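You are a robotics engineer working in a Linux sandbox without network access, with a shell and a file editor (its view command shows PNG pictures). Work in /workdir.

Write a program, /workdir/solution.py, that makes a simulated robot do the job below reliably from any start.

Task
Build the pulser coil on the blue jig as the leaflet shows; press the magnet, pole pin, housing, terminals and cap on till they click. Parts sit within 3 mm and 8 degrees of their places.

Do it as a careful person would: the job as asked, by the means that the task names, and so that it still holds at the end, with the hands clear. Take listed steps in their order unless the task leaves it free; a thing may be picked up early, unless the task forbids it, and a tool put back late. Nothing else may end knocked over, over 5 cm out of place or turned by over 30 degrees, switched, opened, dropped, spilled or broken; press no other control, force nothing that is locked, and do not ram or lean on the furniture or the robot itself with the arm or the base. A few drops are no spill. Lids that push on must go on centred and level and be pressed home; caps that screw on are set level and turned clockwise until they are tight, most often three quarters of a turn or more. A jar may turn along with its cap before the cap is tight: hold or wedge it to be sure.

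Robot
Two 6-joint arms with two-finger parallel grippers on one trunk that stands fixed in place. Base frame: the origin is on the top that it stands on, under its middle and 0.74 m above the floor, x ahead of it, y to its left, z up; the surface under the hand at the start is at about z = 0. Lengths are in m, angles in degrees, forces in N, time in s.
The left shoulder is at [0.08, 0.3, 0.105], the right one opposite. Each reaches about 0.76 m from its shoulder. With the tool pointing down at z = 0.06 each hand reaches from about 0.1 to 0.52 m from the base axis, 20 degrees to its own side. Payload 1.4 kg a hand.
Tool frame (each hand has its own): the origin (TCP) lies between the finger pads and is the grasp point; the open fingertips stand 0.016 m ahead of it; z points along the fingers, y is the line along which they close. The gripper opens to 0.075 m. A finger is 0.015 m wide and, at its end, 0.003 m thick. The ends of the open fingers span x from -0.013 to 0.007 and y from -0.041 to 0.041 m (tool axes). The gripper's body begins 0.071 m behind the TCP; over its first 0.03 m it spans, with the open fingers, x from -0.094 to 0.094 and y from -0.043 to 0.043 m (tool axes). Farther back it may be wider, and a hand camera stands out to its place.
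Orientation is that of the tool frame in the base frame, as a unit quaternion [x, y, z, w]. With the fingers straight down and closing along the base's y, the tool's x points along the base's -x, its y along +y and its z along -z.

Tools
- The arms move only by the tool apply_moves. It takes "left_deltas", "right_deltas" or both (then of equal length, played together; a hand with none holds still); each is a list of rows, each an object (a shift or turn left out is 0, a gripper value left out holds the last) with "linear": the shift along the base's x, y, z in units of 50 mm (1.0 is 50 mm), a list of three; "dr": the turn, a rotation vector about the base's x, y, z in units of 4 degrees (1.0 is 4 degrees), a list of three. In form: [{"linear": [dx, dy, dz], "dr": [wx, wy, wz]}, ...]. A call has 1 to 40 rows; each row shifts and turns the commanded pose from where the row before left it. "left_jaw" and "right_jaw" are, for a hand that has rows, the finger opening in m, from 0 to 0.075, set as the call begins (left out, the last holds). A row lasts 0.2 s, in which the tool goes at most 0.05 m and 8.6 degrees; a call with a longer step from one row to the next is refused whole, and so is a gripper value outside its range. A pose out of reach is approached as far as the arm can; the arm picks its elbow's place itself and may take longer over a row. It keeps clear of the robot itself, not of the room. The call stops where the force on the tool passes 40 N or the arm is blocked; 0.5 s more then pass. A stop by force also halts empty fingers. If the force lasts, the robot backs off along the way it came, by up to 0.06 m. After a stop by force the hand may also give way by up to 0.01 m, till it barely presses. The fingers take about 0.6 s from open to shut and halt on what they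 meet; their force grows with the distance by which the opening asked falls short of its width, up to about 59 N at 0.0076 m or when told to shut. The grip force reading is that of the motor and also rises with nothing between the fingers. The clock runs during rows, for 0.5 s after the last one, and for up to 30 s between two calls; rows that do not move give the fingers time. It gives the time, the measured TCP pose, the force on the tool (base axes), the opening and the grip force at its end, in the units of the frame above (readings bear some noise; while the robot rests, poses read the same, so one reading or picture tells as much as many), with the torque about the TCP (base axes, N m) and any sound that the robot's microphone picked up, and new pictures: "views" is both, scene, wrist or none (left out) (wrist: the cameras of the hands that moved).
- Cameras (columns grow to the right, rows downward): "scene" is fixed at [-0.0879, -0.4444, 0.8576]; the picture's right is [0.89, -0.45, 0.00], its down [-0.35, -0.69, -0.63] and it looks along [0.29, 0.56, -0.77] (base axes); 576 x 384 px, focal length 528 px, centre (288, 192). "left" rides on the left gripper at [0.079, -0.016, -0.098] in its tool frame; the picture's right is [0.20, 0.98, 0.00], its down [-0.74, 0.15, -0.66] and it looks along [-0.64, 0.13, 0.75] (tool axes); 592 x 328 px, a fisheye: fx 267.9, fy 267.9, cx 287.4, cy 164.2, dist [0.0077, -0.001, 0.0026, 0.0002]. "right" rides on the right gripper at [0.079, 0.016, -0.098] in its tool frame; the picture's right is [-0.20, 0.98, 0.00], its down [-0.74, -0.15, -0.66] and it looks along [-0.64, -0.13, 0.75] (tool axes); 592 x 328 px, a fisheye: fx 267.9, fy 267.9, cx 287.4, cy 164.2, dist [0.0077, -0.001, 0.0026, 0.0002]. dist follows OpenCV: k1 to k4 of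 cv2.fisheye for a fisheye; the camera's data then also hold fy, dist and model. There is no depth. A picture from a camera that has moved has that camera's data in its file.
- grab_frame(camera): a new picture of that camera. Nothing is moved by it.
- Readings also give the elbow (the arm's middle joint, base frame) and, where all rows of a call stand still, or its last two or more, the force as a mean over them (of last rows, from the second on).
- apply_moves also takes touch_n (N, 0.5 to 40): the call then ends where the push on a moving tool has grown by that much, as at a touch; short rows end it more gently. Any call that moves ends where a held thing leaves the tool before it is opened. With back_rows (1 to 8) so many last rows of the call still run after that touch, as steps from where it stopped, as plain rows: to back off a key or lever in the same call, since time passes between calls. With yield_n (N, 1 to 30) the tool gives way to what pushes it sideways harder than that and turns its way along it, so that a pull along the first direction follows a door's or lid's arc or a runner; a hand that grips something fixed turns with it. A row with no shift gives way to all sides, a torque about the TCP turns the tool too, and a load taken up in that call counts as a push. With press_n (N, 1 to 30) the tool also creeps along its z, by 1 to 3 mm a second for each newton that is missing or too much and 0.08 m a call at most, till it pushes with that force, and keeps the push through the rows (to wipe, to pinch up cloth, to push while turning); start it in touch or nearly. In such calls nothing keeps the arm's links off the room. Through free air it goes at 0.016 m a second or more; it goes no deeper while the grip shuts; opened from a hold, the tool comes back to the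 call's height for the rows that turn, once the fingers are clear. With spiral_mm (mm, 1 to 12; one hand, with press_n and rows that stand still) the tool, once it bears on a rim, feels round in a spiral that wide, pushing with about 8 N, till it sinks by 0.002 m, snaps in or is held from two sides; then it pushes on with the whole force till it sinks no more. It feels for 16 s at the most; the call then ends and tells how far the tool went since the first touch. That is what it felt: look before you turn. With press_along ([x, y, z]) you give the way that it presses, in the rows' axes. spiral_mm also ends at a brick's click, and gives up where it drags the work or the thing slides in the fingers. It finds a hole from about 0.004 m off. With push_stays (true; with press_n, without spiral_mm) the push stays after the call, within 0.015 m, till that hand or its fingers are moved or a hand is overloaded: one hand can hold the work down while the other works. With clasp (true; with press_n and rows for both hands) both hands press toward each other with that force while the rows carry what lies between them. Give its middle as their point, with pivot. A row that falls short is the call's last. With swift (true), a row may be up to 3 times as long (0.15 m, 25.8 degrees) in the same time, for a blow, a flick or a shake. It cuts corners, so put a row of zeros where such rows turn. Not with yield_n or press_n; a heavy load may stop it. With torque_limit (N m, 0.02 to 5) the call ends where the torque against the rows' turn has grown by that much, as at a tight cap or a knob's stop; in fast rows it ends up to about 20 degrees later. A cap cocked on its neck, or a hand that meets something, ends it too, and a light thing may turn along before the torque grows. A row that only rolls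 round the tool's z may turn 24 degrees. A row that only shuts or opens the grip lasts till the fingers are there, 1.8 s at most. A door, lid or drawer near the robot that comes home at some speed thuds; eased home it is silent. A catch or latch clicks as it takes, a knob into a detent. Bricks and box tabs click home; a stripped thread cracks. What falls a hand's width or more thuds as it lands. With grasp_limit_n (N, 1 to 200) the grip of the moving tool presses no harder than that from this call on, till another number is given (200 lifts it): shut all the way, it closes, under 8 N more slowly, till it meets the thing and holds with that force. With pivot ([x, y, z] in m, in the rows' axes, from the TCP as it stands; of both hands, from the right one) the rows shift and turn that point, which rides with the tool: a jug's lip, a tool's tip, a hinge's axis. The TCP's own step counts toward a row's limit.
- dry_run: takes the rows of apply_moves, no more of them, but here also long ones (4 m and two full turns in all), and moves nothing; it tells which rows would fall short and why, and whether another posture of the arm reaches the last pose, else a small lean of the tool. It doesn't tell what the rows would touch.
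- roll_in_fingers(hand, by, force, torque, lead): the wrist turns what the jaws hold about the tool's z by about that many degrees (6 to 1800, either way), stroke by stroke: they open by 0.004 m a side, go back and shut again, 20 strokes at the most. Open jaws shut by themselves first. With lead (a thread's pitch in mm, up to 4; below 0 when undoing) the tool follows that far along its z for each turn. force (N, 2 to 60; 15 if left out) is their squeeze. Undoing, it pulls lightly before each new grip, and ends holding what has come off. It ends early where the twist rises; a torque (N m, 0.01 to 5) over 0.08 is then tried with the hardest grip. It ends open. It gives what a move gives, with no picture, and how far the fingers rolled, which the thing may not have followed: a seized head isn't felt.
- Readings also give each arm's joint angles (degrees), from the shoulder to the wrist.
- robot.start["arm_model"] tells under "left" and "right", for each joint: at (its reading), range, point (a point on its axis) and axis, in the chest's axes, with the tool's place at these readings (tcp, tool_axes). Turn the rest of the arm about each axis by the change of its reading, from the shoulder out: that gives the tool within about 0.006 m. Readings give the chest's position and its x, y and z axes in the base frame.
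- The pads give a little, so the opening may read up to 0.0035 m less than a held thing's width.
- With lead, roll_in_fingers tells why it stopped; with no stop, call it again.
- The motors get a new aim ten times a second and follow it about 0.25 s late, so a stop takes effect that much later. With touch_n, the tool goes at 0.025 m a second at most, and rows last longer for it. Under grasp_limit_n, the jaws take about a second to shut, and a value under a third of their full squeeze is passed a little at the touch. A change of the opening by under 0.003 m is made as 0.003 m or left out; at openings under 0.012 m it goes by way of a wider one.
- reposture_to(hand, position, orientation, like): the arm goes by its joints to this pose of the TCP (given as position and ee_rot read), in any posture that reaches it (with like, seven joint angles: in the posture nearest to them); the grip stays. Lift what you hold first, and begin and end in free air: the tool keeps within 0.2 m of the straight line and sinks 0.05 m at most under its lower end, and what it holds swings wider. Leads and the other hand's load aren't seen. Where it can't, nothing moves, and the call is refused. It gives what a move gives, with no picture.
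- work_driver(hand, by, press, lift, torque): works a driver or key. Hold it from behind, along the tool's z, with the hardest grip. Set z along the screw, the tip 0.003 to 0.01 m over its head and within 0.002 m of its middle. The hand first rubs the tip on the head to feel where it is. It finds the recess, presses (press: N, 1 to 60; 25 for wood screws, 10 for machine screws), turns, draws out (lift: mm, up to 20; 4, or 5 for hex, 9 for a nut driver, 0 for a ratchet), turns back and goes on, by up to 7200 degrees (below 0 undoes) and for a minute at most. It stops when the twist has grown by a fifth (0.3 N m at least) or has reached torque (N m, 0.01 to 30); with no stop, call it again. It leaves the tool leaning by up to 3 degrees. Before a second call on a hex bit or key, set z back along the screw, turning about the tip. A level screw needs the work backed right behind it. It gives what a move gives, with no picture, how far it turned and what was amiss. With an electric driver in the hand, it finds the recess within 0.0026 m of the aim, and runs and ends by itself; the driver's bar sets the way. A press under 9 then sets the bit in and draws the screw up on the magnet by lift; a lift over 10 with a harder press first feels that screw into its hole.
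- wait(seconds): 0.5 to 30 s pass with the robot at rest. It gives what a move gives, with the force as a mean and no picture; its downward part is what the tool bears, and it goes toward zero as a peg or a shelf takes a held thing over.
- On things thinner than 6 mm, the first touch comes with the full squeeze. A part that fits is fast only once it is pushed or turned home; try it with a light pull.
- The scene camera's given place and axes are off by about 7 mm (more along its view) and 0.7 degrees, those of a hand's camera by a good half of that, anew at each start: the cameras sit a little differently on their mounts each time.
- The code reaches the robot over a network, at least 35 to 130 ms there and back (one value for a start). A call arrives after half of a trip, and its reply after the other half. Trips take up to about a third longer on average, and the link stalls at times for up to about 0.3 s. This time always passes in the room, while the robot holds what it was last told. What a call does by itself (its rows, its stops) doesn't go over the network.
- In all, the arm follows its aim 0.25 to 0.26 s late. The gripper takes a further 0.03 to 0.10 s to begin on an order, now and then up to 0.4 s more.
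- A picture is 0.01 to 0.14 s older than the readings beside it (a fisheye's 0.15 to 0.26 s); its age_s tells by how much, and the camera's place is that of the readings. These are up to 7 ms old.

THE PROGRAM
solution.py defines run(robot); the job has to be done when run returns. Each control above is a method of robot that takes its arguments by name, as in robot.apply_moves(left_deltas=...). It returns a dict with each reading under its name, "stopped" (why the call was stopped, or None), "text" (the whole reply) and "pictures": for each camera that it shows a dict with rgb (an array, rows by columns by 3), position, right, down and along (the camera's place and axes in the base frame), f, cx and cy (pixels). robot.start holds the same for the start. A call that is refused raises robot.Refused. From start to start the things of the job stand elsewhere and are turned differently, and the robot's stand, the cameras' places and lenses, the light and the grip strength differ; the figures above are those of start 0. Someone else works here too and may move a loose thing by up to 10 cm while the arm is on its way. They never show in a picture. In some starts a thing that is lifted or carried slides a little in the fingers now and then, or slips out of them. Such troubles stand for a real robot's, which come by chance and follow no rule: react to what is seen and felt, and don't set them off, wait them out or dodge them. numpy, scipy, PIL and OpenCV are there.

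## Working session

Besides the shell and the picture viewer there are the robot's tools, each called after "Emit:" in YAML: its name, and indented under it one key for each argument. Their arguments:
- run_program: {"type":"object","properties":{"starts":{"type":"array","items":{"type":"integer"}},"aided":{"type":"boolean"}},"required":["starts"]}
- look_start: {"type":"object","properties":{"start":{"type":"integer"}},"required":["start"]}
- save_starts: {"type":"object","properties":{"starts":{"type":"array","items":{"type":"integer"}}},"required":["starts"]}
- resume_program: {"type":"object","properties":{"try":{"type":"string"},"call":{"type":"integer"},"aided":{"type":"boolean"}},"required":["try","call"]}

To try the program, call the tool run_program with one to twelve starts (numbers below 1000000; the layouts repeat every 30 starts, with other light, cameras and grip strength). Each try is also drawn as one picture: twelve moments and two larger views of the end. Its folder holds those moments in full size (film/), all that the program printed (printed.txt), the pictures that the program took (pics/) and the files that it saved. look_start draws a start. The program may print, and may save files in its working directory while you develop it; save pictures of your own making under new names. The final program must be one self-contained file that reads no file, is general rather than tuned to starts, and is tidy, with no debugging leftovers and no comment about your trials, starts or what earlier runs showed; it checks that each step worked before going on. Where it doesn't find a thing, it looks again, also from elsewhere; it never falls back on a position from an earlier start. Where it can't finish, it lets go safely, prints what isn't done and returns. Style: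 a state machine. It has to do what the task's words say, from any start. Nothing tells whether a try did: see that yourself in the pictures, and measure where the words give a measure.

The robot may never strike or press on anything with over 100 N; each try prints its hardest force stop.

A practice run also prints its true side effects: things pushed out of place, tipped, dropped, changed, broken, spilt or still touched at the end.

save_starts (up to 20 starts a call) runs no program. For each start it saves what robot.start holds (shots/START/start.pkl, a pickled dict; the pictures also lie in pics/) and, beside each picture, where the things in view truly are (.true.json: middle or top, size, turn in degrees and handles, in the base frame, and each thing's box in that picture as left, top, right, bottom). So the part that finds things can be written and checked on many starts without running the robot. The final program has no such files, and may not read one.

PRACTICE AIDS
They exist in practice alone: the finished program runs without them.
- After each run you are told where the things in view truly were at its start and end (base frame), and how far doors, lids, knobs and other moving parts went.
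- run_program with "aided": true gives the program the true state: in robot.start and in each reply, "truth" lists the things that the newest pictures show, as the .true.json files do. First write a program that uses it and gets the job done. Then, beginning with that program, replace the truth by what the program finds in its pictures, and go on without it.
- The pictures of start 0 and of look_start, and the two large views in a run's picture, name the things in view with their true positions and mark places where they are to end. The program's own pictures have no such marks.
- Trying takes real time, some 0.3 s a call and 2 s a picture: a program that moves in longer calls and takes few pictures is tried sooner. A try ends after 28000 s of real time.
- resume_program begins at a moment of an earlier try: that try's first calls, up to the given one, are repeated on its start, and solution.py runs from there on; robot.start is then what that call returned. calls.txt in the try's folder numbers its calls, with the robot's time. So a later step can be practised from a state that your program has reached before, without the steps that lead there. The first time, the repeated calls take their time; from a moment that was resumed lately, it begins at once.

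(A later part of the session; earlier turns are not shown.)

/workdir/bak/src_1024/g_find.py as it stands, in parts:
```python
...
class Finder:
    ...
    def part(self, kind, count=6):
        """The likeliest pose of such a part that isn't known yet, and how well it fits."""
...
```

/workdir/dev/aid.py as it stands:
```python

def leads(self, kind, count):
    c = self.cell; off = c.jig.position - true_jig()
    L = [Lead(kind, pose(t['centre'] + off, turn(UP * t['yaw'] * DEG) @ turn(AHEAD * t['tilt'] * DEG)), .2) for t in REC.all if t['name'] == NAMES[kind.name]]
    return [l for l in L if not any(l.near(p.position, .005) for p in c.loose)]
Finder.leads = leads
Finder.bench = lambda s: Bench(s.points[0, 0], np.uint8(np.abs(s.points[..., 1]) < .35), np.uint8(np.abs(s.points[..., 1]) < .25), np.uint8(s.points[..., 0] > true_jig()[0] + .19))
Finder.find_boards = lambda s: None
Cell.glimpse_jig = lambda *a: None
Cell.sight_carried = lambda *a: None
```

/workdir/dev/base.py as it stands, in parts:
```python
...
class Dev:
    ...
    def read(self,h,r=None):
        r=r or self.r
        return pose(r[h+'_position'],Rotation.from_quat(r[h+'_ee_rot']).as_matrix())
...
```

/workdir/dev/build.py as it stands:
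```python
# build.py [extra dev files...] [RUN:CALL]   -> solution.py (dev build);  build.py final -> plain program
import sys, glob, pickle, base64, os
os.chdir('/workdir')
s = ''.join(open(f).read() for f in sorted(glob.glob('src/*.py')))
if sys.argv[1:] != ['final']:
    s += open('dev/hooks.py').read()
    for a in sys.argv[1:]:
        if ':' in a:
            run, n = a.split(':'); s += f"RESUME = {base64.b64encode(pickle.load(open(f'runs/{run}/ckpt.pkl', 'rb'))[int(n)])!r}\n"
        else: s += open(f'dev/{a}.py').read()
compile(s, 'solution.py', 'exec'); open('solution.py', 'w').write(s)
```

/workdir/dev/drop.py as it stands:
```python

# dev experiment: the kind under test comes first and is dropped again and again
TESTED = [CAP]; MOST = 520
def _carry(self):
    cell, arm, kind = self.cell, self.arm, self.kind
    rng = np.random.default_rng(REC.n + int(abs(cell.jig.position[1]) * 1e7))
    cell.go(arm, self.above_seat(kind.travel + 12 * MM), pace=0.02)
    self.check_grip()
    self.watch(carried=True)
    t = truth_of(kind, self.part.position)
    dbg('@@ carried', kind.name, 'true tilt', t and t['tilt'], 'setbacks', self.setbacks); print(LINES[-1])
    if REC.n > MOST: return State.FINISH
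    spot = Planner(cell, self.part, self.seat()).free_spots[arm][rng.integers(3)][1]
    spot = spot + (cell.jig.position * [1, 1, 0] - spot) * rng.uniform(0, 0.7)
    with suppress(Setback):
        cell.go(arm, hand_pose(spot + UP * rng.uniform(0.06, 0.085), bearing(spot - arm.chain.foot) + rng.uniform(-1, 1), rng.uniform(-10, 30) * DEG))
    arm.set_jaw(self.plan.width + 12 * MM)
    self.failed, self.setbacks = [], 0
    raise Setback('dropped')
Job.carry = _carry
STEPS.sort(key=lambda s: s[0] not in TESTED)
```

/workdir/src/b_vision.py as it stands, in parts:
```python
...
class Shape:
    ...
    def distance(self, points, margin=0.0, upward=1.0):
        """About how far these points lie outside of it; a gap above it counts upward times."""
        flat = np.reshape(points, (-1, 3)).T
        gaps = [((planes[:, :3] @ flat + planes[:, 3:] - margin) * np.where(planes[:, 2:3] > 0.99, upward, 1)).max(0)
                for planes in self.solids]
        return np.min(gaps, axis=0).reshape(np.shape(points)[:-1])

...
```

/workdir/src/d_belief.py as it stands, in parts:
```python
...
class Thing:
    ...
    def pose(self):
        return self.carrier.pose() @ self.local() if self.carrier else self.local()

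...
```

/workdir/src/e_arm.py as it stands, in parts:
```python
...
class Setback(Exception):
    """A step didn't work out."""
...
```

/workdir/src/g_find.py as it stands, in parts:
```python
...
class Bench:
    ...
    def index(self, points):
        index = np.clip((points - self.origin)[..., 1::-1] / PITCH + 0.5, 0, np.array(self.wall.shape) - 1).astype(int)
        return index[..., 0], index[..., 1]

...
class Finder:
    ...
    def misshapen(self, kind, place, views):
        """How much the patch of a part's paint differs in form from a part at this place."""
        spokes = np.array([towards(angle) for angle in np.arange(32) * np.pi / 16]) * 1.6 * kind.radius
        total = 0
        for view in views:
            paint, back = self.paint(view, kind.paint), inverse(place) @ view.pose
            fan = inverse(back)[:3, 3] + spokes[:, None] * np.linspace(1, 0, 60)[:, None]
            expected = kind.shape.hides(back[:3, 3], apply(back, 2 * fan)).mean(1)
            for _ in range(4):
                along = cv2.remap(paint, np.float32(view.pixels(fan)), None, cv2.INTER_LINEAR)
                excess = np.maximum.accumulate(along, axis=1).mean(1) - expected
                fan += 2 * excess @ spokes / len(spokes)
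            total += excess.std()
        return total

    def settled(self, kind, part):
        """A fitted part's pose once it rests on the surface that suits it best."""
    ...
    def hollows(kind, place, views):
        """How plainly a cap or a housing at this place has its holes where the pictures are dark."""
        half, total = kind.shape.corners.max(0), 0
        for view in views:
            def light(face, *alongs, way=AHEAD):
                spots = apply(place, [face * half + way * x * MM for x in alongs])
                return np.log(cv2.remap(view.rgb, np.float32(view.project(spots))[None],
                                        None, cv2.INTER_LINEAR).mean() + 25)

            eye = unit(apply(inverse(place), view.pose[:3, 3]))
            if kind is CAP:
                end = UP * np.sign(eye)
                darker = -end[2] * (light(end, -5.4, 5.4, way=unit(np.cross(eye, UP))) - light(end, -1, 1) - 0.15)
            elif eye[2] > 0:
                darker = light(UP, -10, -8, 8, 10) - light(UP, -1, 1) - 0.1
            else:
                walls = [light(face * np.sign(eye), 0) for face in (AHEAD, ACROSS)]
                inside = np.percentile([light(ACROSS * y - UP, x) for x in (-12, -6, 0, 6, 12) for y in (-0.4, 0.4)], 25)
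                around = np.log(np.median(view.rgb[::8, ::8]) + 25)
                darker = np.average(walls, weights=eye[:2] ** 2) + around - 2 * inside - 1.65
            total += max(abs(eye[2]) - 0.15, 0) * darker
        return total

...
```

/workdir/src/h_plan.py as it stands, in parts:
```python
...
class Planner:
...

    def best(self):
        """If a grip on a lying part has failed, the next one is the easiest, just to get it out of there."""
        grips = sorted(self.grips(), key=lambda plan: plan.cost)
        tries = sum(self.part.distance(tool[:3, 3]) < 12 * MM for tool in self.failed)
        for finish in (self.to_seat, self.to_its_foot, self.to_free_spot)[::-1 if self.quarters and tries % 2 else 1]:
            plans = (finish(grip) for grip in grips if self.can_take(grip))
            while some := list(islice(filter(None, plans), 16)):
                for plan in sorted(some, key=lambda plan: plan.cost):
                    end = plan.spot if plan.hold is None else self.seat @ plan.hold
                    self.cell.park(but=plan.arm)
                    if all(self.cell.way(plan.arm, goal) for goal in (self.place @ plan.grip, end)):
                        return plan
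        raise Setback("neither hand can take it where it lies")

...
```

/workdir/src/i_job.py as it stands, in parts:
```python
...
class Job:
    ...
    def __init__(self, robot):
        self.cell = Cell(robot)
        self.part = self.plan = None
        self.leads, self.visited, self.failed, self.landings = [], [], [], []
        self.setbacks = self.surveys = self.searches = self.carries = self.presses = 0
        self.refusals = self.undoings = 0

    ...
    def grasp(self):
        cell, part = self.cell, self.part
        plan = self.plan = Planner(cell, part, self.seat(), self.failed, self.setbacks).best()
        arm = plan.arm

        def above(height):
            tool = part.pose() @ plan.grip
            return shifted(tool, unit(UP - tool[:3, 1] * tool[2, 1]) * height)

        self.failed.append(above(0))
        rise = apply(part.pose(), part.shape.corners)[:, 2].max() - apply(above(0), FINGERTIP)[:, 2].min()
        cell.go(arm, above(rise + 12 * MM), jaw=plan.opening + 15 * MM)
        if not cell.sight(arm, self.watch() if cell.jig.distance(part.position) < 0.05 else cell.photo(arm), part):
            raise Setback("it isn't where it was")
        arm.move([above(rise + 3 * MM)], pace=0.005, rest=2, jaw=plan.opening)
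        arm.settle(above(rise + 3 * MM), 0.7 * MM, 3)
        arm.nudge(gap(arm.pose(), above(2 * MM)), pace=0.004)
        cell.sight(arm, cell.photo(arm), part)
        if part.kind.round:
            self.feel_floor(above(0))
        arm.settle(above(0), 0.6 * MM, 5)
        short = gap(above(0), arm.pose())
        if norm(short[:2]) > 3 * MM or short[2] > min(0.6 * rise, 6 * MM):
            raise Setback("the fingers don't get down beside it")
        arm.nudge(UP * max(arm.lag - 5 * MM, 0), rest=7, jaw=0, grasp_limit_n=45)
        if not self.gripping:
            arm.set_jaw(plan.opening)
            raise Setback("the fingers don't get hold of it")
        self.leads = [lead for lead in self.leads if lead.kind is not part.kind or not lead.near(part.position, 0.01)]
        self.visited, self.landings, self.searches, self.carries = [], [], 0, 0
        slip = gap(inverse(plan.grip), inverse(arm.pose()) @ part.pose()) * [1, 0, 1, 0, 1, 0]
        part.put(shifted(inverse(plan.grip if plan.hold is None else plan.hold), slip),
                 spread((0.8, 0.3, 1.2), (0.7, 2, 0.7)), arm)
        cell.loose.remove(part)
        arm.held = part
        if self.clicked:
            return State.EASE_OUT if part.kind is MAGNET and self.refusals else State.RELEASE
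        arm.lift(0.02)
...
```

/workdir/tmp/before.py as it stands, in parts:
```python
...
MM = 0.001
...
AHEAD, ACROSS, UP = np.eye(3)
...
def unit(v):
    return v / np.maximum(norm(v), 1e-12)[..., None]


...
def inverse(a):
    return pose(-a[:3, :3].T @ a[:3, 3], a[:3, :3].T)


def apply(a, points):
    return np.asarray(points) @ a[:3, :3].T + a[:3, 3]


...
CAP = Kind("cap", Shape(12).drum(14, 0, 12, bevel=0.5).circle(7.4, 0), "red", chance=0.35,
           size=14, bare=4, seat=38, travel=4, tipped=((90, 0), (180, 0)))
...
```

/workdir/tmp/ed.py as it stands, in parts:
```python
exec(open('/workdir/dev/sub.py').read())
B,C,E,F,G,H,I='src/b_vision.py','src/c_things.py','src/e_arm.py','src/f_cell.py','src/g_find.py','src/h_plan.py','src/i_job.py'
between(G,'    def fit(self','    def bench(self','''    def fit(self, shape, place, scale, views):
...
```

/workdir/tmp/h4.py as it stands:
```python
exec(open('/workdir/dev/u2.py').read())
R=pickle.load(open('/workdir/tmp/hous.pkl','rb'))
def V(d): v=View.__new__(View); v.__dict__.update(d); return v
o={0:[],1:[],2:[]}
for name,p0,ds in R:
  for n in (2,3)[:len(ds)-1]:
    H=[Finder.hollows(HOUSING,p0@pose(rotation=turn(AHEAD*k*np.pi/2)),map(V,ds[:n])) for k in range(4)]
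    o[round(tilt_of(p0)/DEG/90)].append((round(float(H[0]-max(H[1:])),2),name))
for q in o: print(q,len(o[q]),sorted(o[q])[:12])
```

```bash
cd /workdir && python3 - <<'E'
p='src/g_find.py'; s=open(p).read()
a=s.index("            eye = unit(apply(inverse(place), view.pose[:3, 3]))"); b=s.index("        return total\n\n    def judged")
new="""            eye = unit(apply(inverse(place), view.pose[:3, 3]))
            end = UP * np.sign(eye)
            if kind is CAP:
                plain = -end[2] * (light(end, -5.4, 5.4, way=unit(np.cross(eye, UP))) - light(end, -1, 1) - 0.15)
            else:
                walls = np.average([light(face * np.sign(eye), 0) for face in (AHEAD, ACROSS)], weights=eye[:2] ** 2)
                inside = np.percentile([light(end + ACROSS * y, x) for x in range(-12, 13, 6) for y in (-0.4, 0.4)], 25)
                gaping = walls + np.log(np.median(view.rgb[::8, ::8]) + 25) - 2 * inside - 1.65
                holed = abs(light(end, -10, -8, 8, 10) - light(end, -1, 1)) - 0.1
                plain = min(holed, -gaping) if end[2] > 0 else gaping
            total += max(abs(eye[2]) - 0.15, 0) * plain
"""
s=s[:a]+new+s[b:]
s=s.replace('"""How plainly a cap or a housing at this place has its holes where the pictures are dark."""','"""How plainly the pictures show the holes of a cap or a housing at this place."""')
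open(p,'w').write(s)
E
awk 'length>120' src/*.py; python3 tmp/h4.py
```

```text
0 46 [(0.65, '331:724'), (0.72, '241:256'), (0.72, '260:286'), (0.72, '376:440'), (0.76, '263:308'), (0.77, '242:261'), (0.77, '254:334'), (0.78, '257:360'), (0.79, '257:364'), (0.8, '369:288'), (0.81, '334:282'), (0.83, '255:462')]
1 32 [(0.04, '376:578'), (0.05, '376:723'), (0.07, '376:476'), (0.07, '376:761'), (0.08, '369:415'), (0.08, '369:450'), (0.08, '376:723'), (0.09, '369:415'), (0.11, '376:761'), (0.13, '369:450'), (0.13, '376:617'), (0.13, '376:688')]
2 8 [(0.3, '376:547'), (0.48, '369:377'), (0.62, '376:547'), (0.62, '376:655'), (0.74, '376:799'), (0.92, '369:377'), (1.1, '376:655'), (1.34, '376:799')]
```

```bash
cd /workdir && python3 - <<'E'
def sub(p,a,b):
    s=open(p).read(); assert s.count(a)==1,(a,s.count(a)); open(p,'w').write(s.replace(a,b))
p='src/h_plan.py'
sub(p,"    def best(self):","    def best(self, fumbles):")
sub(p,"        tries = sum(self.part.distance(tool[:3, 3]) < 12 * MM for tool in self.failed)\n","        finishes = self.to_seat, self.to_its_foot, self.to_free_spot\n")
sub(p,"for finish in (self.to_seat, self.to_its_foot, self.to_free_spot)[::-1 if self.quarters and tries % 2 else 1]:","for finish in finishes[::-1 if self.quarters and fumbles % 2 else 1]:")
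p='src/i_job.py'
sub(p,"self.refusals = self.undoings = 0","self.fumbles = self.refusals = self.undoings = 0")
sub(p,"self.failed, self.setbacks).best()","self.failed, self.setbacks).best(self.fumbles)")
sub(p,"""            raise Setback("it isn't where it was")
""","""            raise Setback("it isn't where it was")
        self.fumbles += 1
""")
sub(p,"self.visited, self.landings, self.searches, self.carries = [], [], 0, 0","self.visited, self.landings, self.searches, self.fumbles, self.carries = [], [], 0, 0, 0")
E
grep -n "best" dev/hooks.py dev/aid.py dev/drop*.py; awk 'length>120' src/*.py
```

```text
dev/hooks.py:119:    _wrap(Planner, 'best', lambda s, p: dbg('  plan', p.arm.name, 'at', s.place[:3, 3] * 1e3, 'tilt', round(tilt_of(s.place) / DEG), 'lean', round(np.arcsin((s.place @ p.grip)[2, 0]) / DEG), 'heading', round(bearing((s.place @ p.grip)[:3, 1]) / DEG - 90), 'w', round(p.width * 1e3), round(p.opening * 1e3), 'cost', float(p.cost), 'risk', float(s.risk(s.place @ p.grip, p.width, p.opening)),
```

```bash
cd /workdir && grep -n "setback\|@@" runs/039_start366/printed.txt | head; dev/q 039_start366 0 2000 | grep -n "setback\|@@\|SURVEY" | cut -c1-150 | head -20; echo; dev/q 039_start371 0 2000 | grep -n "setback\|@@\|SURVEY" | cut -c1-150 | head -30
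```

```text
3:[251] @@ drop pole pin from [149.9 144.   47.7]
5:[577] @@ drop cap from [-77.7  -4.1 106.4]
3:[28] == SURVEY bracket
34:[113] !!! setback it isn't in sight
38:[119] !!! setback it isn't in sight
40:[120] == SURVEY magnet
86:[251] @@ drop pole pin from [149.9 144 47.7]
87:[252] !!! setback dropped
266:[577] @@ drop cap from [-77.7 -4.1 106.4]
268:[578] !!! setback dropped

3:[28] == SURVEY bracket
16:[72] !!! setback it isn't in sight
18:[73] == SURVEY bracket
56:[193] @@ drop magnet from [-15.8 48.2 58.9]
57:[194] !!! setback dropped
70:[218] !!! setback the fingers don't get down beside it
80:[240] !!! setback the fingers don't get down beside it
90:[261] !!! setback the fingers don't get down beside it
101:[285] !!! setback the fingers don't get down beside it
111:[305] !!! setback the fingers don't get down beside it
181:[481] @@ drop pole pin from [52.5 21.3 72.5]
182:[482] !!! setback dropped
243:[630] !!! setback it doesn't click
282:[696] !!! setback it doesn't click
321:[765] !!! setback it doesn't click
423:[1007] @@ drop bobbin from [88.6 45.5 88.3]
424:[1008] !!! setback dropped
```

```bash
cd /workdir && dev/q 039_start366 28 175 | cut -c1-230 | grep -v "  ok\| ok 0\|floor\|lower" | head -40; echo; dev/q 039_start371 28 130 | cut -c1-230 | head -30; dev/q 039_start371 193 330 | cut -c1-200 | head -64
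```

```text
[28] == SURVEY bracket
[66] boards 2 rig [106 316 211 716]
[66] lead cap 0.46 [-99 -5 6] t0
[66] lead terminal 0.33 [137 -4 12] t0
[66] lead terminal 0.24 [44 -37 12] t0
[66] lead bracket 0.23 [-71 139 15] t0
[66] lead housing 0.32 [-59 -252 24] t0
[66] lead bobbin 0.12 [95 -24 7] t0
[66] lead magnet 0.14 [47 101 14] t0
[66] lead pole pin 0.11 [148 144 12] t0
[66] == INSPECT bracket
[74] lead bracket 0.24 [-71 140 15] t0
[74] == GRASP bracket
[76] plan left at [263 154.1 15] t0 lean 0 heading 12 39 cost 1.77 risk 0.02 seat heading -89
[88] grip 27.90 41.5 
[88] == CARRY bracket
[95] == INSERT bracket
[102] == PRESS bracket
[103] push 6 off [-0.3 1.5 -0.3] F5.8
[104] push 1 off [-0.1 1 0] F1.8
[104] == RELEASE bracket
[106] == CHECK bracket
[107] == INSPECT magnet
[113] == INSPECT magnet
[113] !!! setback it isn't in sight
[113] == RECOVER magnet
[113] == INSPECT magnet
[119] == INSPECT magnet
[119] !!! setback it isn't in sight
[119] == RECOVER magnet
[120] == SURVEY magnet
[164] boards 2 rig [104 316 209 716]
[164] lead cap 0.49 [-99 -4 6] t0
[164] lead terminal 0.32 [137 -4 12] t0
[164] lead terminal 0.28 [44 -37 12] t0
[164] lead housing 0.26 [-60 -254 24] t0
[164] lead bobbin 0.12 [95 -23 7] t0
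[164] lead magnet 0.15 [47 191 14] t0
[164] lead pole pin -0.02 [145 144 12] t0
[164] == INSPECT magnet

[28] == SURVEY bracket
[66] boards 2 rig [119 307 224 707]
[66] lead cap 0.50 [159 63 6] t0
[66] lead terminal 0.20 [-38 31 12] t0
[66] lead terminal 0.26 [159 113 12] t0
[66] lead bracket 0.20 [108 -42 6] t0
[66] lead housing 0.30 [-82 -235 15] t0
[66] lead bobbin 0.09 [118 68 7] t0
[66] lead magnet 0.17 [-61 134 14] t0
[66] lead pole pin 0.09 [80 40 12] t0
[66] == INSPECT bracket
[72] lead bobbin -0.09 [85 -124 11] t90 h37
[72] == INSPECT bracket
[72] !!! setback it isn't in sight
[72] == RECOVER bracket
[73] == SURVEY bracket
[119] boards 2 rig [119 310 224 710]
[119] lead cap 0.50 [160 62 6] t0
[119] lead terminal 0.26 [-38 34 12] t0
[119] lead terminal 0.25 [160 113 12] t0 0.08 [178 119 5] t90 h-156
[119] lead bracket 0.17 [75 -136 6] t0
[119] lead housing 0.21 [-83 -235 15] t0
[119] lead bobbin 0.12 [118 66 7] t0
[119] lead magnet 0.01 [-62 134 14] t0
[119] lead pole pin 0.06 [79 42 12] t0
[119] == INSPECT bracket
[125] lead bracket 0.20 [76 -135 6] t0
[125] == GRASP bracket
[127] plan right at [418.7 -131.9 6] t0 lean 0 heading 43 39 cost 1.72 risk 0.02 seat heading 89
[130] bracket ok 0.64 at [74.6 -134 6] t0.4 true [79 -131 6] 0
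[193] @@ drop magnet from [-15.8 48.2 58.9]
[194] !!! setback dropped
[194] == RECOVER magnet
[197] == INSPECT magnet
[203] lead terminal 0.25 [-37 33 12] t0
[203] lead magnet 0.04 [-37 49 7] t90 h7
[203] == INSPECT magnet
[209] lead terminal 0.16 [-38 35 12] t0
[209] lead magnet 0.03 [-38 48 7] t90 h7
[209] == GRASP magnet
[211] plan left at [305.3 51.2 6.8] t90 lean 20 heading -173 24 cost 15.89 risk 6.48 spot [244.1 50.7 17.2] 20
[214] bracket ok 0.69 at [-0 1.4 21.9] t0.1 true [0 -0 22] 0
[214] magnet ok 0.53 at [-36.5 49.2 6.8] t90.0 true [-38 47 7] 90
[218] magnet ok 0.56 at [-36.5 49.2 6.8] t90.0 true [-38 47 7] 90
[218] !!! setback the fingers don't get down beside it
[218] == RECOVER magnet
[219] == INSPECT magnet
[228] lead terminal 0.22 [-39 32 12] t0
[228] lead magnet 0.07 [-38 48 7] t90 h7
[228] == GRASP magnet
[230] plan left at [305.1 51.1 6.8] t90 lean -36 heading 7 19 cost 18.68 risk 5.38 spot [212.1 18.7 20.1] -36
[233] bracket ok 0.46 at [0.1 1 22] t0.1 true [0 -0 22] 0
[233] magnet ok 0.44 at [-38.1 49 6.8] t90.0 true [-38 47 7] 90
[239] magnet ok 0.50 at [-38.1 49 6.8] t90.2 true [-38 47 7] 90
[240] !!! setback the fingers don't get down beside it
[240] == RECOVER magnet
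[241] == INSPECT magnet
[250] lead terminal 0.21 [-39 34 12] t0
[250] lead magnet 0.07 [-39 48 7] t90 h9
[250] == GRASP magnet
[252] plan left at [304.6 51 6.8] t90 lean 36 heading -171 24 cost 19.26 risk 6.41 spot [212.1 18.7 19.3] 30
[255] bracket ok 0.58 at [-0.6 0.6 22] t0.1 true [0 -0 22] 0
[255] magnet ok 0.58 at [-37.4 48.5 6.8] t89.9 true [-38 47 7] 90
[261] magnet ok 0.59 at [-37.4 48.5 6.8] t89.8 true [-38 47 7] 90
[261] !!! setback the fingers don't get down beside it
[261] == RECOVER magnet
[262] == INSPECT magnet
[271] lead terminal 0.03 [-39 40 12] t0
[271] lead magnet -0.04 [-38 48 7] t90 h8
[271] == GRASP magnet
[273] plan left at [305 51.4 6.8] t90 lean 30 heading -172 24 cost 20.17 risk 5.94 spot [212.1 18.7 20.8] 20
[276] bracket ok 0.60 at [-0.4 0.7 22] t0.1 true [0 -0 22] 0
[276] magnet ok 0.74 at [-34.9 39.3 6.9] t89.9 true [-38 47 7] 90
[280] magnet ok 0.75 at [-34.9 39.3 6.8] t89.9 true [-38 47 7] 90
[282] floor True tips [17.8 11.1] [-6.3 1.5 8.8] 17.66
[285] !!! setback the fingers don't get down beside it
[285] == RECOVER magnet
[286] == INSPECT magnet
[295] lead terminal 0.19 [-39 30 5] t90 h-112
[295] lead magnet 0.05 [-38 50 7] t90 h-167
[295] == GRASP magnet
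[297] plan left at [304.7 53.3 6.8] t90 lean -20 heading 13 20 cost 15.10 risk 4.92 spot [212.1 18.7 17.6] -20
[300] bracket ok 0.48 at [-0.4 0.7 22] t0.1 true [0 -0 22] 0
[300] magnet ok 0.41 at [-36.8 50.3 6.9] t90.0 true [-37 49 7] 90
[304] magnet ok 0.31 at [-36.9 50.4 7] t90.1 true [-38 51 7] 90
[305] !!! setback the fingers don't get down beside it
[305] == RECOVER magnet
[306] == INSPECT magnet
[315] lead terminal 0.17 [-41 30 5] t90 h-111
[315] lead magnet 0.02 [-38 51 7] t90 h5
[315] == GRASP magnet
[317] plan left at [305.3 54.7 6.8] t90 lean -20 heading 5 20 cost 14.74 risk 2.85 spot [212.1 18.7 20.6] -20
[320] bracket ok 0.47 at [-0.3 0.6 21.9] t0.1 true [0 -0 22] 0
[320] magnet ok 0.37 at [-37 52.1 6.8] t90.0 true [-38 51 7] 90
```

```bash
cd /workdir && sed -i 's/^TESTED = \[CAP\]/TESTED = [HOUSING]/' dev/drop.py && sed -i 's/self.failed, self.setbacks = \[\], 0$/self.failed, self.setbacks = [], 0/' dev/drop.py && python3 dev/build.py aid && timeout 500 python3 dev/fake.py 011_start33 2>&1 | tail -3; python3 dev/build.py drop
```

```text
              ~~~~~^^^^^^^^^^^^^^^^^^
TypeError: install.<locals>.<lambda>() takes 2 positional arguments but 3 were given
```

```bash
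cd /workdir && grep -n "def _wrap" -A8 dev/hooks.py; sed -i "s/_wrap(Planner, 'best', lambda s, p: /_wrap(Planner, 'best', lambda s, p, *a: /" dev/hooks.py && python3 dev/build.py aid && timeout 500 python3 dev/fake.py 011_start33 2>&1 | tail -3; python3 dev/build.py drop
```

```text
77:def _wrap(cls, name, after=None, before=None):
78-    f = getattr(cls, name)
79-    def g(self, *a, **k):
80-        if before: before(self, *a, **k)
81-        try: r = f(self, *a, **k)
82-        except Setback as s:
83-            if before: dbg('!!! setback', s)
84-            raise
85-        if after: after(self, r, *a, **k)
The coil is built.
```

Emit:
run_program:
  starts: [391,396,399,402,406,409,413,416]
  aided: true

```text
start 391: the program ran to its end; ended at 1301 s after 656 calls; force stops 0; side effects: none; picture: runs/040_start391/film.png
truly, at the start (base frame, m): coil bracket middle [0.392, -0.068, 0.006], turned 28.0 degrees; wound bobbin middle [0.425, -0.141, 0.007], turned 24.0 degrees; round magnet middle [0.355, -0.006, 0.005], turned -88.0 degrees; pole pin middle [0.085, 0.052, 0.013], turned -124.0 degrees; coil housing middle [0.27, -0.379, 0.023], turned 85.0 degrees; green terminal middle [0.306, -0.008, 0.013], turned -82.0 degrees; green terminal middle [0.219, 0.011, 0.013], turned -177.0 degrees; red pole cap middle [0.348, 0.102, 0.015], turned -72.0 degrees; yellow plug middle [0.351, 0.288, 0.007], turned -90.0 degrees; white plug middle [0.351, 0.352, 0.007], turned -90.0 degrees; yellow plug middle [0.351, 0.232, 0.007], turned -90.0 degrees; short parts board middle [0.318, -0.294, 0.009], turned -76.0 degrees; white plug middle [0.351, 0.408, 0.007], turned -90.0 degrees; yellow lead middle [0.235, 0.26, 0.003];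 green plug middle [0.351, 0.47, 0.006], turned -90.0 degrees; white lead middle [0.235, 0.38, 0.003]
truly, at the end (base frame, m): coil bracket middle [0.392, -0.068, 0.006], turned 28.0 degrees; wound bobbin middle [0.425, -0.141, 0.007], turned 24.0 degrees; round magnet middle [0.355, -0.006, 0.005], turned -88.0 degrees; pole pin middle [0.085, 0.052, 0.013], turned -124.0 degrees; coil housing middle [0.208, -0.045, 0.015], turned -120.0 degrees; green terminal middle [0.306, -0.008, 0.013], turned -82.0 degrees; green terminal middle [0.178, 0.118, 0.006], turned -74.0 degrees; red pole cap middle [0.348, 0.101, 0.015], turned -72.0 degrees; short parts board middle [0.318, -0.294, 0.009], turned -76.0 degrees; yellow plug middle [0.351, 0.288, 0.007], turned -90.0 degrees; yellow lead middle [0.235, 0.26, 0.003]; yellow plug middle [0.351, 0.232, 0.007], turned -90.0 degrees; long parts board middle [0.317, 0.105, 0.005], turned -77.0 degrees; wiring chart middle [0.59, 0.5, 0.18], turned -90.0 degrees; coil leaflet middle [0.567, -0.069, 0.133], turned -88.0 degrees
[91] @@ carried housing true tilt 2 setbacks 0
housing: dropped
[165] @@ carried housing true tilt 0 setbacks 2
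housing: dropped
[344] @@ carried housing true tilt 0 setbacks 5
housing: dropped
[447] @@ carried housing true tilt 1 setbacks 3
housing: dropped
housing: the right arm was stopped
[646] @@ carried housing true tilt 0 setbacks 5
Not done: housing, bracket, magnet, pole pin, bobbin, terminal, terminal, cap

start 396: the program ran to its end; ended at 1105 s after 533 calls; force stops 0; side effects: none; picture: runs/040_start396/film.png
truly, at the start (base frame, m): coil bracket middle [0.273, 0.149, 0.015], turned -170.0 degrees; wound bobbin middle [0.433, -0.016, 0.007], turned -69.0 degrees; round magnet middle [0.39, 0.108, 0.014], turned -31.0 degrees; pole pin middle [0.492, 0.15, 0.013], turned -168.0 degrees; coil housing middle [0.275, -0.239, 0.024], turned -115.0 degrees; green terminal middle [0.477, 0.002, 0.013], turned 44.0 degrees; green terminal middle [0.383, -0.028, 0.013], turned 144.0 degrees; red pole cap middle [0.243, 0.007, 0.006], turned 165.0 degrees; yellow plug middle [0.401, 0.332, 0.007], turned -90.0 degrees; yellow plug middle [0.401, 0.388, 0.007], turned -90.0 degrees; yellow lead middle [0.285, 0.36, 0.003]; long parts board middle [0.323, 0.177, 0.005], turned -100.0 degrees; white plug middle [0.401, 0.452, 0.007], turned -90.0 degrees; short parts board middle [0.271, -0.187, 0.009], turned -75.0 degrees; white plug middle [0.401, 0.508, 0.007], turned -90.0 degrees; white lead middle [0.285, 0.48, 0.003]
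truly, at the end (base frame, m): coil bracket middle [0.273, 0.149, 0.015], turned -170.0 degrees; wound bobbin middle [0.433, -0.016, 0.007], turned -69.0 degrees; round magnet middle [0.39, 0.108, 0.014], turned -31.0 degrees; pole pin middle [0.492, 0.15, 0.013], turned -168.0 degrees; coil housing middle [0.185, -0.011, 0.015], turned 20.0 degrees; green terminal middle [0.477, 0.002, 0.013], turned 44.0 degrees; green terminal middle [0.383, -0.028, 0.013], turned 144.0 degrees; red pole cap middle [0.239, -0.001, 0.006], turned 170.0 degrees; yellow lead middle [0.285, 0.36, 0.003]; yellow plug middle [0.401, 0.332, 0.007], turned -90.0 degrees; yellow plug middle [0.401, 0.388, 0.007], turned -90.0 degrees; white lead middle [0.285, 0.48, 0.003]; white plug middle [0.401, 0.452, 0.007], turned -90.0 degrees; short parts board middle [0.271, -0.187, 0.009], turned -75.0 degrees; long parts board middle [0.323, 0.177, 0.005], turned -100.0 degrees; white plug middle [0.401, 0.508, 0.007], turned -90.0 degrees
[92] @@ carried housing true tilt 0 setbacks 0
housing: dropped
[134] @@ carried housing true tilt 91 setbacks 1
housing: dropped
housing: it isn't where it was
[268] @@ carried housing true tilt 1 setbacks 4
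housing: dropped
[341] @@ carried housing true tilt 0 setbacks 2
housing: dropped
[416] @@ carried housing true tilt 0 setbacks 2
housing: dropped
[451] @@ carried housing true tilt 0 setbacks 1
housing: dropped
[522] @@ carried housing true tilt 1 setbacks 2
Not done: housing, bracket, magnet, pole pin, bobbin, terminal, terminal, cap

start 399: the program ran to its end; ended at 1069 s after 567 calls; force stops 0; side effects: none; picture: runs/040_start399/film.png
truly, at the start (base frame, m): coil bracket middle [0.448, 0.008, 0.006], turned 125.0 degrees; wound bobbin middle [0.317, 0.279, 0.007], turned 19.0 degrees; round magnet middle [0.29, 0.141, 0.014], turned -168.0 degrees; pole pin middle [0.388, 0.2, 0.022], turned -124.0 degrees; coil housing middle [0.241, -0.02, 0.015], turned 73.0 degrees; green terminal middle [0.313, -0.221, 0.022], turned 3.0 degrees; green terminal middle [0.238, -0.12, 0.013], turned -14.0 degrees; red pole cap middle [0.177, -0.103, 0.006], turned -48.0 degrees; yellow plug middle [0.401, 0.332, 0.007], turned -90.0 degrees; yellow plug middle [0.401, 0.388, 0.007], turned -90.0 degrees; short parts board middle [0.387, -0.174, 0.009], turned -84.0 degrees; yellow lead middle [0.285, 0.36, 0.003]; long parts board middle [0.317, 0.168, 0.005], turned -92.0 degrees; white plug middle [0.401, 0.452, 0.007], turned -90.0 degrees; white plug middle [0.401, 0.508, 0.007], turned -90.0 degrees; white lead middle [0.285, 0.48, 0.003]
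truly, at the end (base frame, m): coil bracket middle [0.448, 0.008, 0.006], turned 125.0 degrees; wound bobbin middle [0.317, 0.279, 0.007], turned 19.0 degrees; round magnet middle [0.29, 0.141, 0.014], turned -168.0 degrees; pole pin middle [0.388, 0.2, 0.022], turned -124.0 degrees; coil housing middle [0.181, 0.001, 0.015], turned 23.0 degrees; green terminal middle [0.313, -0.221, 0.022], turned 3.0 degrees; green terminal middle [0.232, -0.137, 0.006], turned -17.0 degrees; red pole cap middle [0.177, -0.103, 0.006], turned -48.0 degrees; yellow lead middle [0.285, 0.36, 0.003]; yellow plug middle [0.401, 0.332, 0.007], turned -90.0 degrees; yellow plug middle [0.401, 0.388, 0.007], turned -90.0 degrees; white lead middle [0.285, 0.48, 0.003]; white plug middle [0.401, 0.452, 0.007], turned -90.0 degrees; long parts board middle [0.317, 0.168, 0.005], turned -92.0 degrees; white plug middle [0.401, 0.508, 0.007], turned -90.0 degrees; short parts board middle [0.387, -0.174, 0.009], turned -84.0 degrees
[88] @@ carried housing true tilt 0 setbacks 0
housing: dropped
[174] @@ carried housing true tilt 0 setbacks 2
housing: dropped
[207] @@ carried housing true tilt 1 setbacks 1
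housing: dropped
[242] @@ carried housing true tilt 92 setbacks 1
housing: dropped
[347] @@ carried housing true tilt 0 setbacks 3
housing: dropped
[455] @@ carried housing true tilt 0 setbacks 3
housing: dropped
[488] @@ carried housing true tilt 1 setbacks 1
housing: dropped
[557] @@ carried housing true tilt 0 setbacks 2
Not done: housing, bracket, magnet, pole pin, bobbin, terminal, terminal, cap

start 402: the program ran to its end; ended at 1227 s after 601 calls; force stops 0; side effects: none; picture: runs/040_start402/film.png
truly, at the start (base frame, m): coil bracket middle [0.276, 0.194, 0.015], turned 42.0 degrees; wound bobbin middle [0.152, -0.039, 0.007], turned 171.0 degrees; round magnet middle [0.384, -0.058, 0.005], turned 42.0 degrees; pole pin middle [0.436, 0.045, 0.013], turned -107.0 degrees; coil housing middle [0.408, -0.137, 0.015], turned 83.0 degrees; green terminal middle [0.347, -0.032, 0.013], turned 33.0 degrees; green terminal middle [0.301, 0.077, 0.017], turned 87.0 degrees; red pole cap middle [0.323, -0.262, 0.006], turned -132.0 degrees; yellow plug middle [0.351, 0.332, 0.007], turned -90.0 degrees; yellow plug middle [0.351, 0.388, 0.007], turned -90.0 degrees; long parts board middle [0.291, 0.205, 0.005], turned -97.0 degrees; white plug middle [0.351, 0.452, 0.007], turned -90.0 degrees; yellow lead middle [0.235, 0.36, 0.003]; short parts board middle [0.29, -0.16, 0.009], turned -90.0 degrees; white plug middle [0.351, 0.508, 0.007], turned -90.0 degrees; white lead middle [0.235, 0.48, 0.003]
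truly, at the end (base frame, m): coil bracket middle [0.276, 0.194, 0.015], turned 42.0 degrees; wound bobbin middle [0.151, -0.04, 0.007], turned 171.0 degrees; round magnet middle [0.384, -0.058, 0.005], turned 42.0 degrees; pole pin middle [0.436, 0.045, 0.013], turned -107.0 degrees; coil housing middle [0.174, -0.022, 0.022], turned -136.0 degrees; green terminal middle [0.347, -0.032, 0.013], turned 33.0 degrees; red pole cap middle [0.323, -0.262, 0.006], turned -132.0 degrees; short parts board middle [0.29, -0.16, 0.009], turned -90.0 degrees; long parts board middle [0.291, 0.205, 0.005], turned -97.0 degrees; yellow lead middle [0.235, 0.36, 0.003]; yellow plug middle [0.351, 0.332, 0.007], turned -90.0 degrees; coil leaflet middle [0.564, 0.069, 0.133], turned -92.0 degrees; yellow plug middle [0.351, 0.388, 0.007], turned -90.0 degrees
[93] @@ carried housing true tilt 1 setbacks 0
housing: dropped
housing: it isn't in sight
housing: it isn't in sight
housing: it isn't in sight
housing: it isn't in sight
housing: it isn't in sight
housing: it isn't in sight
housing: it isn't in sight
housing: it isn't in sight
housing: it isn't in sight
l)(**arguments)
  File "solution.py", line 2193, in f
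    if self.n > globals().get("MOST", 920) + 180 or time.time() - self.t0 > 3300: raise RuntimeError('dev cap')
                                                                                  ^^^^^^^^^^^^^^^^^^^^^^^^^^^^^
RuntimeError: dev cap

start 406: the program ran to its end; ended at 1213 s after 570 calls; force stops 0; side effects: none; picture: runs/040_start406/film.png
truly, at the start (base frame, m): coil bracket middle [0.18, 0.177, 0.015], turned 158.0 degrees; wound bobbin middle [0.188, -0.003, 0.007], turned -19.0 degrees; round magnet middle [0.342, -0.06, 0.005], turned -123.0 degrees; pole pin middle [0.421, 0.002, 0.013], turned 41.0 degrees; coil housing middle [0.289, -0.28, 0.015], turned 44.0 degrees; green terminal middle [0.236, 0.046, 0.013], turned 3.0 degrees; green terminal middle [0.357, 0.023, 0.013], turned 12.0 degrees; red pole cap middle [0.35, 0.056, 0.006], turned 150.0 degrees; yellow plug middle [0.351, 0.332, 0.007], turned -90.0 degrees; yellow plug middle [0.351, 0.388, 0.007], turned -90.0 degrees; white plug middle [0.351, 0.452, 0.007], turned -90.0 degrees; yellow lead middle [0.235, 0.36, 0.003]; long parts board middle [0.275, 0.166, 0.005], turned -76.0 degrees; short parts board middle [0.29, -0.16, 0.009], turned -90.0 degrees; white plug middle [0.351, 0.508, 0.007], turned -90.0 degrees; white lead middle [0.235, 0.48, 0.003]
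truly, at the end (base frame, m): coil bracket middle [0.18, 0.177, 0.015], turned 158.0 degrees; wound bobbin middle [0.11, 0.052, 0.007], turned 24.0 degrees; round magnet middle [0.342, -0.06, 0.005], turned -123.0 degrees; pole pin middle [0.421, 0.002, 0.013], turned 41.0 degrees; coil housing middle [0.219, -0.049, 0.015], turned -136.0 degrees; green terminal middle [0.258, 0.07, 0.005], turned 168.0 degrees; green terminal middle [0.357, 0.023, 0.013], turned 12.0 degrees; yellow lead middle [0.235, 0.36, 0.003]; yellow plug middle [0.351, 0.332, 0.007], turned -90.0 degrees; yellow plug middle [0.351, 0.388, 0.007], turned -90.0 degrees; white plug middle [0.351, 0.452, 0.007], turned -90.0 degrees; white lead middle [0.235, 0.48, 0.003]; white plug middle [0.351, 0.508, 0.007], turned -90.0 degrees; short parts board middle [0.29, -0.16, 0.009], turned -90.0 degrees; long parts board middle [0.275, 0.166, 0.005], turned -76.0 degrees; green plug middle [0.351, 0.57, 0.006], turned -90.0 degrees
[90] @@ carried housing true tilt 0 setbacks 0
housing: dropped
[119] @@ carried housing true tilt 0 setbacks 1
housing: dropped
[182] @@ carried housing true tilt 0 setbacks 2
housing: dropped
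[221] @@ carried housing true tilt 0 setbacks 1
housing: dropped
[295] @@ carried housing true tilt 1 setbacks 2
housing: dropped
[407] @@ carried housing true tilt 0 setbacks 3
housing: dropped
[448] @@ carried housing true tilt 93 setbacks 1
housing: dropped
[489] @@ carried housing true tilt 1 setbacks 1
housing: dropped
[560] @@ carried housing true tilt 0 setbacks 2
Not done: housing, bracket, magnet, pole pin, bobbin, terminal, terminal, cap

start 409: the program ran to its end; ended at 1259 s after 632 calls; force stops 0; side effects: none; picture: runs/040_start409/film.png
truly, at the start (base frame, m): coil bracket middle [0.275, 0.156, 0.015], turned -82.0 degrees; wound bobbin middle [0.151, -0.083, 0.007], turned -66.0 degrees; round magnet middle [0.427, -0.014, 0.005], turned -26.0 degrees; pole pin middle [0.271, -0.045, 0.013], turned -53.0 degrees; coil housing middle [0.416, -0.075, 0.015], turned -121.0 degrees; green terminal middle [0.348, 0.007, 0.013], turned 40.0 degrees; green terminal middle [0.27, -0.112, 0.013], turned 7.0 degrees; red pole cap middle [0.34, -0.027, 0.013], turned 13.0 degrees; yellow plug middle [0.401, 0.288, 0.007], turned -90.0 degrees; white plug middle [0.401, 0.352, 0.007], turned -90.0 degrees; yellow plug middle [0.401, 0.232, 0.007], turned -90.0 degrees; short parts board middle [0.34, -0.26, 0.009], turned -90.0 degrees; white plug middle [0.401, 0.408, 0.007], turned -90.0 degrees; yellow lead middle [0.285, 0.26, 0.003]; white lead middle [0.285, 0.38, 0.003]; green plug middle [0.401, 0.47, 0.006], turned -90.0 degrees
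truly, at the end (base frame, m): coil bracket middle [0.274, 0.158, 0.015], turned -82.0 degrees; wound bobbin middle [0.151, -0.083, 0.007], turned -66.0 degrees; round magnet middle [0.427, -0.014, 0.005], turned -26.0 degrees; pole pin middle [0.269, -0.047, 0.013], turned -39.0 degrees; coil housing middle [0.194, -0.008, 0.015], turned 64.0 degrees; green terminal middle [0.348, 0.007, 0.013], turned 40.0 degrees; green terminal middle [0.27, -0.112, 0.013], turned 7.0 degrees; red pole cap middle [0.34, -0.027, 0.013], turned 13.0 degrees; white lead middle [0.285, 0.38, 0.003]; yellow lead middle [0.285, 0.26, 0.003]; white plug middle [0.401, 0.352, 0.007], turned -90.0 degrees; yellow plug middle [0.401, 0.288, 0.007], turned -90.0 degrees; short parts board middle [0.34, -0.26, 0.009], turned -90.0 degrees; white plug middle [0.401, 0.408, 0.007], turned -90.0 degrees; green plug middle [0.401, 0.47, 0.006], turned -90.0 degrees; long parts board middle [0.364, 0.12, 0.005], turned -97.0 degrees
[92] @@ carried housing true tilt 1 setbacks 0
housing: dropped
[196] @@ carried housing true tilt 0 setbacks 3
housing: dropped
[228] @@ carried housing true tilt 1 setbacks 1
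housing: dropped
[301] @@ carried housing true tilt 0 setbacks 2
housing: dropped
[404] @@ carried housing true tilt 1 setbacks 3
housing: dropped
[508] @@ carried housing true tilt 1 setbacks 3
housing: dropped
[622] @@ carried housing true tilt 1 setbacks 3
Not done: housing, bracket, magnet, pole pin, bobbin, terminal, terminal, cap

start 413: the program ran to its end; ended at 1140 s after 600 calls; force stops 0; side effects: none; picture: runs/040_start413/film.png
truly, at the start (base frame, m): coil bracket middle [0.446, -0.073, 0.006], turned -30.0 degrees; wound bobbin middle [0.421, -0.155, 0.007], turned 1.0 degrees; round magnet middle [0.189, -0.045, 0.005], turned -144.0 degrees; pole pin middle [0.208, -0.113, 0.013], turned 142.0 degrees; coil housing middle [0.46, -0.224, 0.015], turned -159.0 degrees; green terminal middle [0.193, -0.197, 0.013], turned -96.0 degrees; green terminal middle [0.261, -0.017, 0.013], turned 10.0 degrees; red pole cap middle [0.486, 0.099, 0.006], turned -101.0 degrees; yellow plug middle [0.401, 0.288, 0.007], turned -90.0 degrees; white plug middle [0.401, 0.352, 0.007], turned -90.0 degrees; yellow plug middle [0.401, 0.232, 0.007], turned -90.0 degrees; short parts board middle [0.34, -0.26, 0.009], turned -90.0 degrees; white plug middle [0.401, 0.408, 0.007], turned -90.0 degrees; yellow lead middle [0.285, 0.26, 0.003]; white lead middle [0.285, 0.38, 0.003]; green plug middle [0.401, 0.47, 0.006], turned -90.0 degrees
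truly, at the end (base frame, m): coil bracket middle [0.446, -0.073, 0.006], turned -30.0 degrees; wound bobbin middle [0.421, -0.155, 0.007], turned 1.0 degrees; round magnet middle [0.189, -0.045, 0.005], turned -144.0 degrees; pole pin middle [0.208, -0.113, 0.013], turned 142.0 degrees; coil housing middle [0.185, 0.015, 0.015], turned -110.0 degrees; green terminal middle [0.193, -0.197, 0.013], turned -96.0 degrees; green terminal middle [0.278, -0.009, 0.006], turned -68.0 degrees; red pole cap middle [0.486, 0.099, 0.006], turned -101.0 degrees; white lead middle [0.285, 0.38, 0.003]; short parts board middle [0.34, -0.26, 0.009], turned -90.0 degrees; yellow lead middle [0.285, 0.26, 0.003]; white plug middle [0.401, 0.352, 0.007], turned -90.0 degrees; white plug middle [0.401, 0.408, 0.007], turned -90.0 degrees; yellow plug middle [0.401, 0.288, 0.007], turned -90.0 degrees; yellow plug middle [0.401, 0.232, 0.007], turned -90.0 degrees; green plug middle [0.401, 0.47, 0.006], turned -90.0 degrees
[90] @@ carried housing true tilt 1 setbacks 0
housing: dropped
[151] @@ carried housing true tilt 0 setbacks 2
housing: dropped
[230] @@ carried housing true tilt 1 setbacks 2
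housing: dropped
[339] @@ carried housing true tilt 1 setbacks 3
housing: dropped
[371] @@ carried housing true tilt 1 setbacks 1
housing: dropped
[478] @@ carried housing true tilt 1 setbacks 3
housing: dropped
[510] @@ carried housing true tilt 0 setbacks 1
housing: dropped
[591] @@ carried housing true tilt 0 setbacks 2
Not done: housing, bracket, magnet, pole pin, bobbin, terminal, terminal, cap

start 416: the program ran to its end; ended at 1052 s after 575 calls; force stops 0; side effects: none; picture: runs/040_start416/film.png
truly, at the start (base frame, m): coil bracket middle [0.185, 0.006, 0.006], turned 48.0 degrees; wound bobbin middle [0.318, 0.258, 0.016], turned -6.0 degrees; round magnet middle [0.416, 0.015, 0.005], turned 4.0 degrees; pole pin middle [0.272, 0.109, 0.013], turned 172.0 degrees; coil housing middle [0.463, -0.078, 0.015], turned -92.0 degrees; green terminal middle [0.49, -0.024, 0.013], turned -77.0 degrees; green terminal middle [0.242, 0.069, 0.013], turned -124.0 degrees; red pole cap middle [0.174, -0.104, 0.006], turned 25.0 degrees; yellow plug middle [0.401, 0.332, 0.007], turned -90.0 degrees; yellow plug middle [0.401, 0.388, 0.007], turned -90.0 degrees; long parts board middle [0.399, 0.197, 0.005], turned -90.0 degrees; yellow lead middle [0.285, 0.36, 0.003]; white plug middle [0.401, 0.452, 0.007], turned -90.0 degrees; short parts board middle [0.34, -0.16, 0.009], turned -90.0 degrees; white plug middle [0.401, 0.508, 0.007], turned -90.0 degrees; white lead middle [0.285, 0.48, 0.003]
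truly, at the end (base frame, m): coil bracket middle [0.185, 0.006, 0.006], turned 48.0 degrees; wound bobbin middle [0.318, 0.258, 0.016], turned -6.0 degrees; round magnet middle [0.416, 0.015, 0.005], turned 4.0 degrees; pole pin middle [0.272, 0.109, 0.013], turned 172.0 degrees; coil housing middle [0.253, -0.022, 0.015], turned -61.0 degrees; green terminal middle [0.49, -0.024, 0.013], turned -77.0 degrees; green terminal middle [0.242, 0.069, 0.013], turned -124.0 degrees; red pole cap middle [0.174, -0.104, 0.006], turned 25.0 degrees; yellow lead middle [0.285, 0.36, 0.003]; yellow plug middle [0.401, 0.332, 0.007], turned -90.0 degrees; yellow plug middle [0.401, 0.388, 0.007], turned -90.0 degrees; white lead middle [0.285, 0.48, 0.003]; white plug middle [0.401, 0.452, 0.007], turned -90.0 degrees; long parts board middle [0.399, 0.197, 0.005], turned -90.0 degrees; white plug middle [0.401, 0.508, 0.007], turned -90.0 degrees; short parts board middle [0.34, -0.16, 0.009], turned -90.0 degrees
[91] @@ carried housing true tilt 1 setbacks 0
housing: dropped
[124] @@ carried housing true tilt 1 setbacks 1
housing: dropped
[191] @@ carried housing true tilt 0 setbacks 2
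housing: dropped
[224] @@ carried housing true tilt 0 setbacks 1
housing: dropped
[296] @@ carried housing true tilt 0 setbacks 2
housing: dropped
[329] @@ carried housing true tilt 0 setbacks 1
housing: dropped
[361] @@ carried housing true tilt 1 setbacks 1
housing: dropped
[431] @@ carried housing true tilt 0 setbacks 2
housing: dropped
[499] @@ carried housing true tilt 1 setbacks 2
housing: dropped
[564] @@ carried housing true tilt 1 setbacks 2
Not done: housing, bracket, magnet, pole pin, bobbin, terminal, terminal, cap
```

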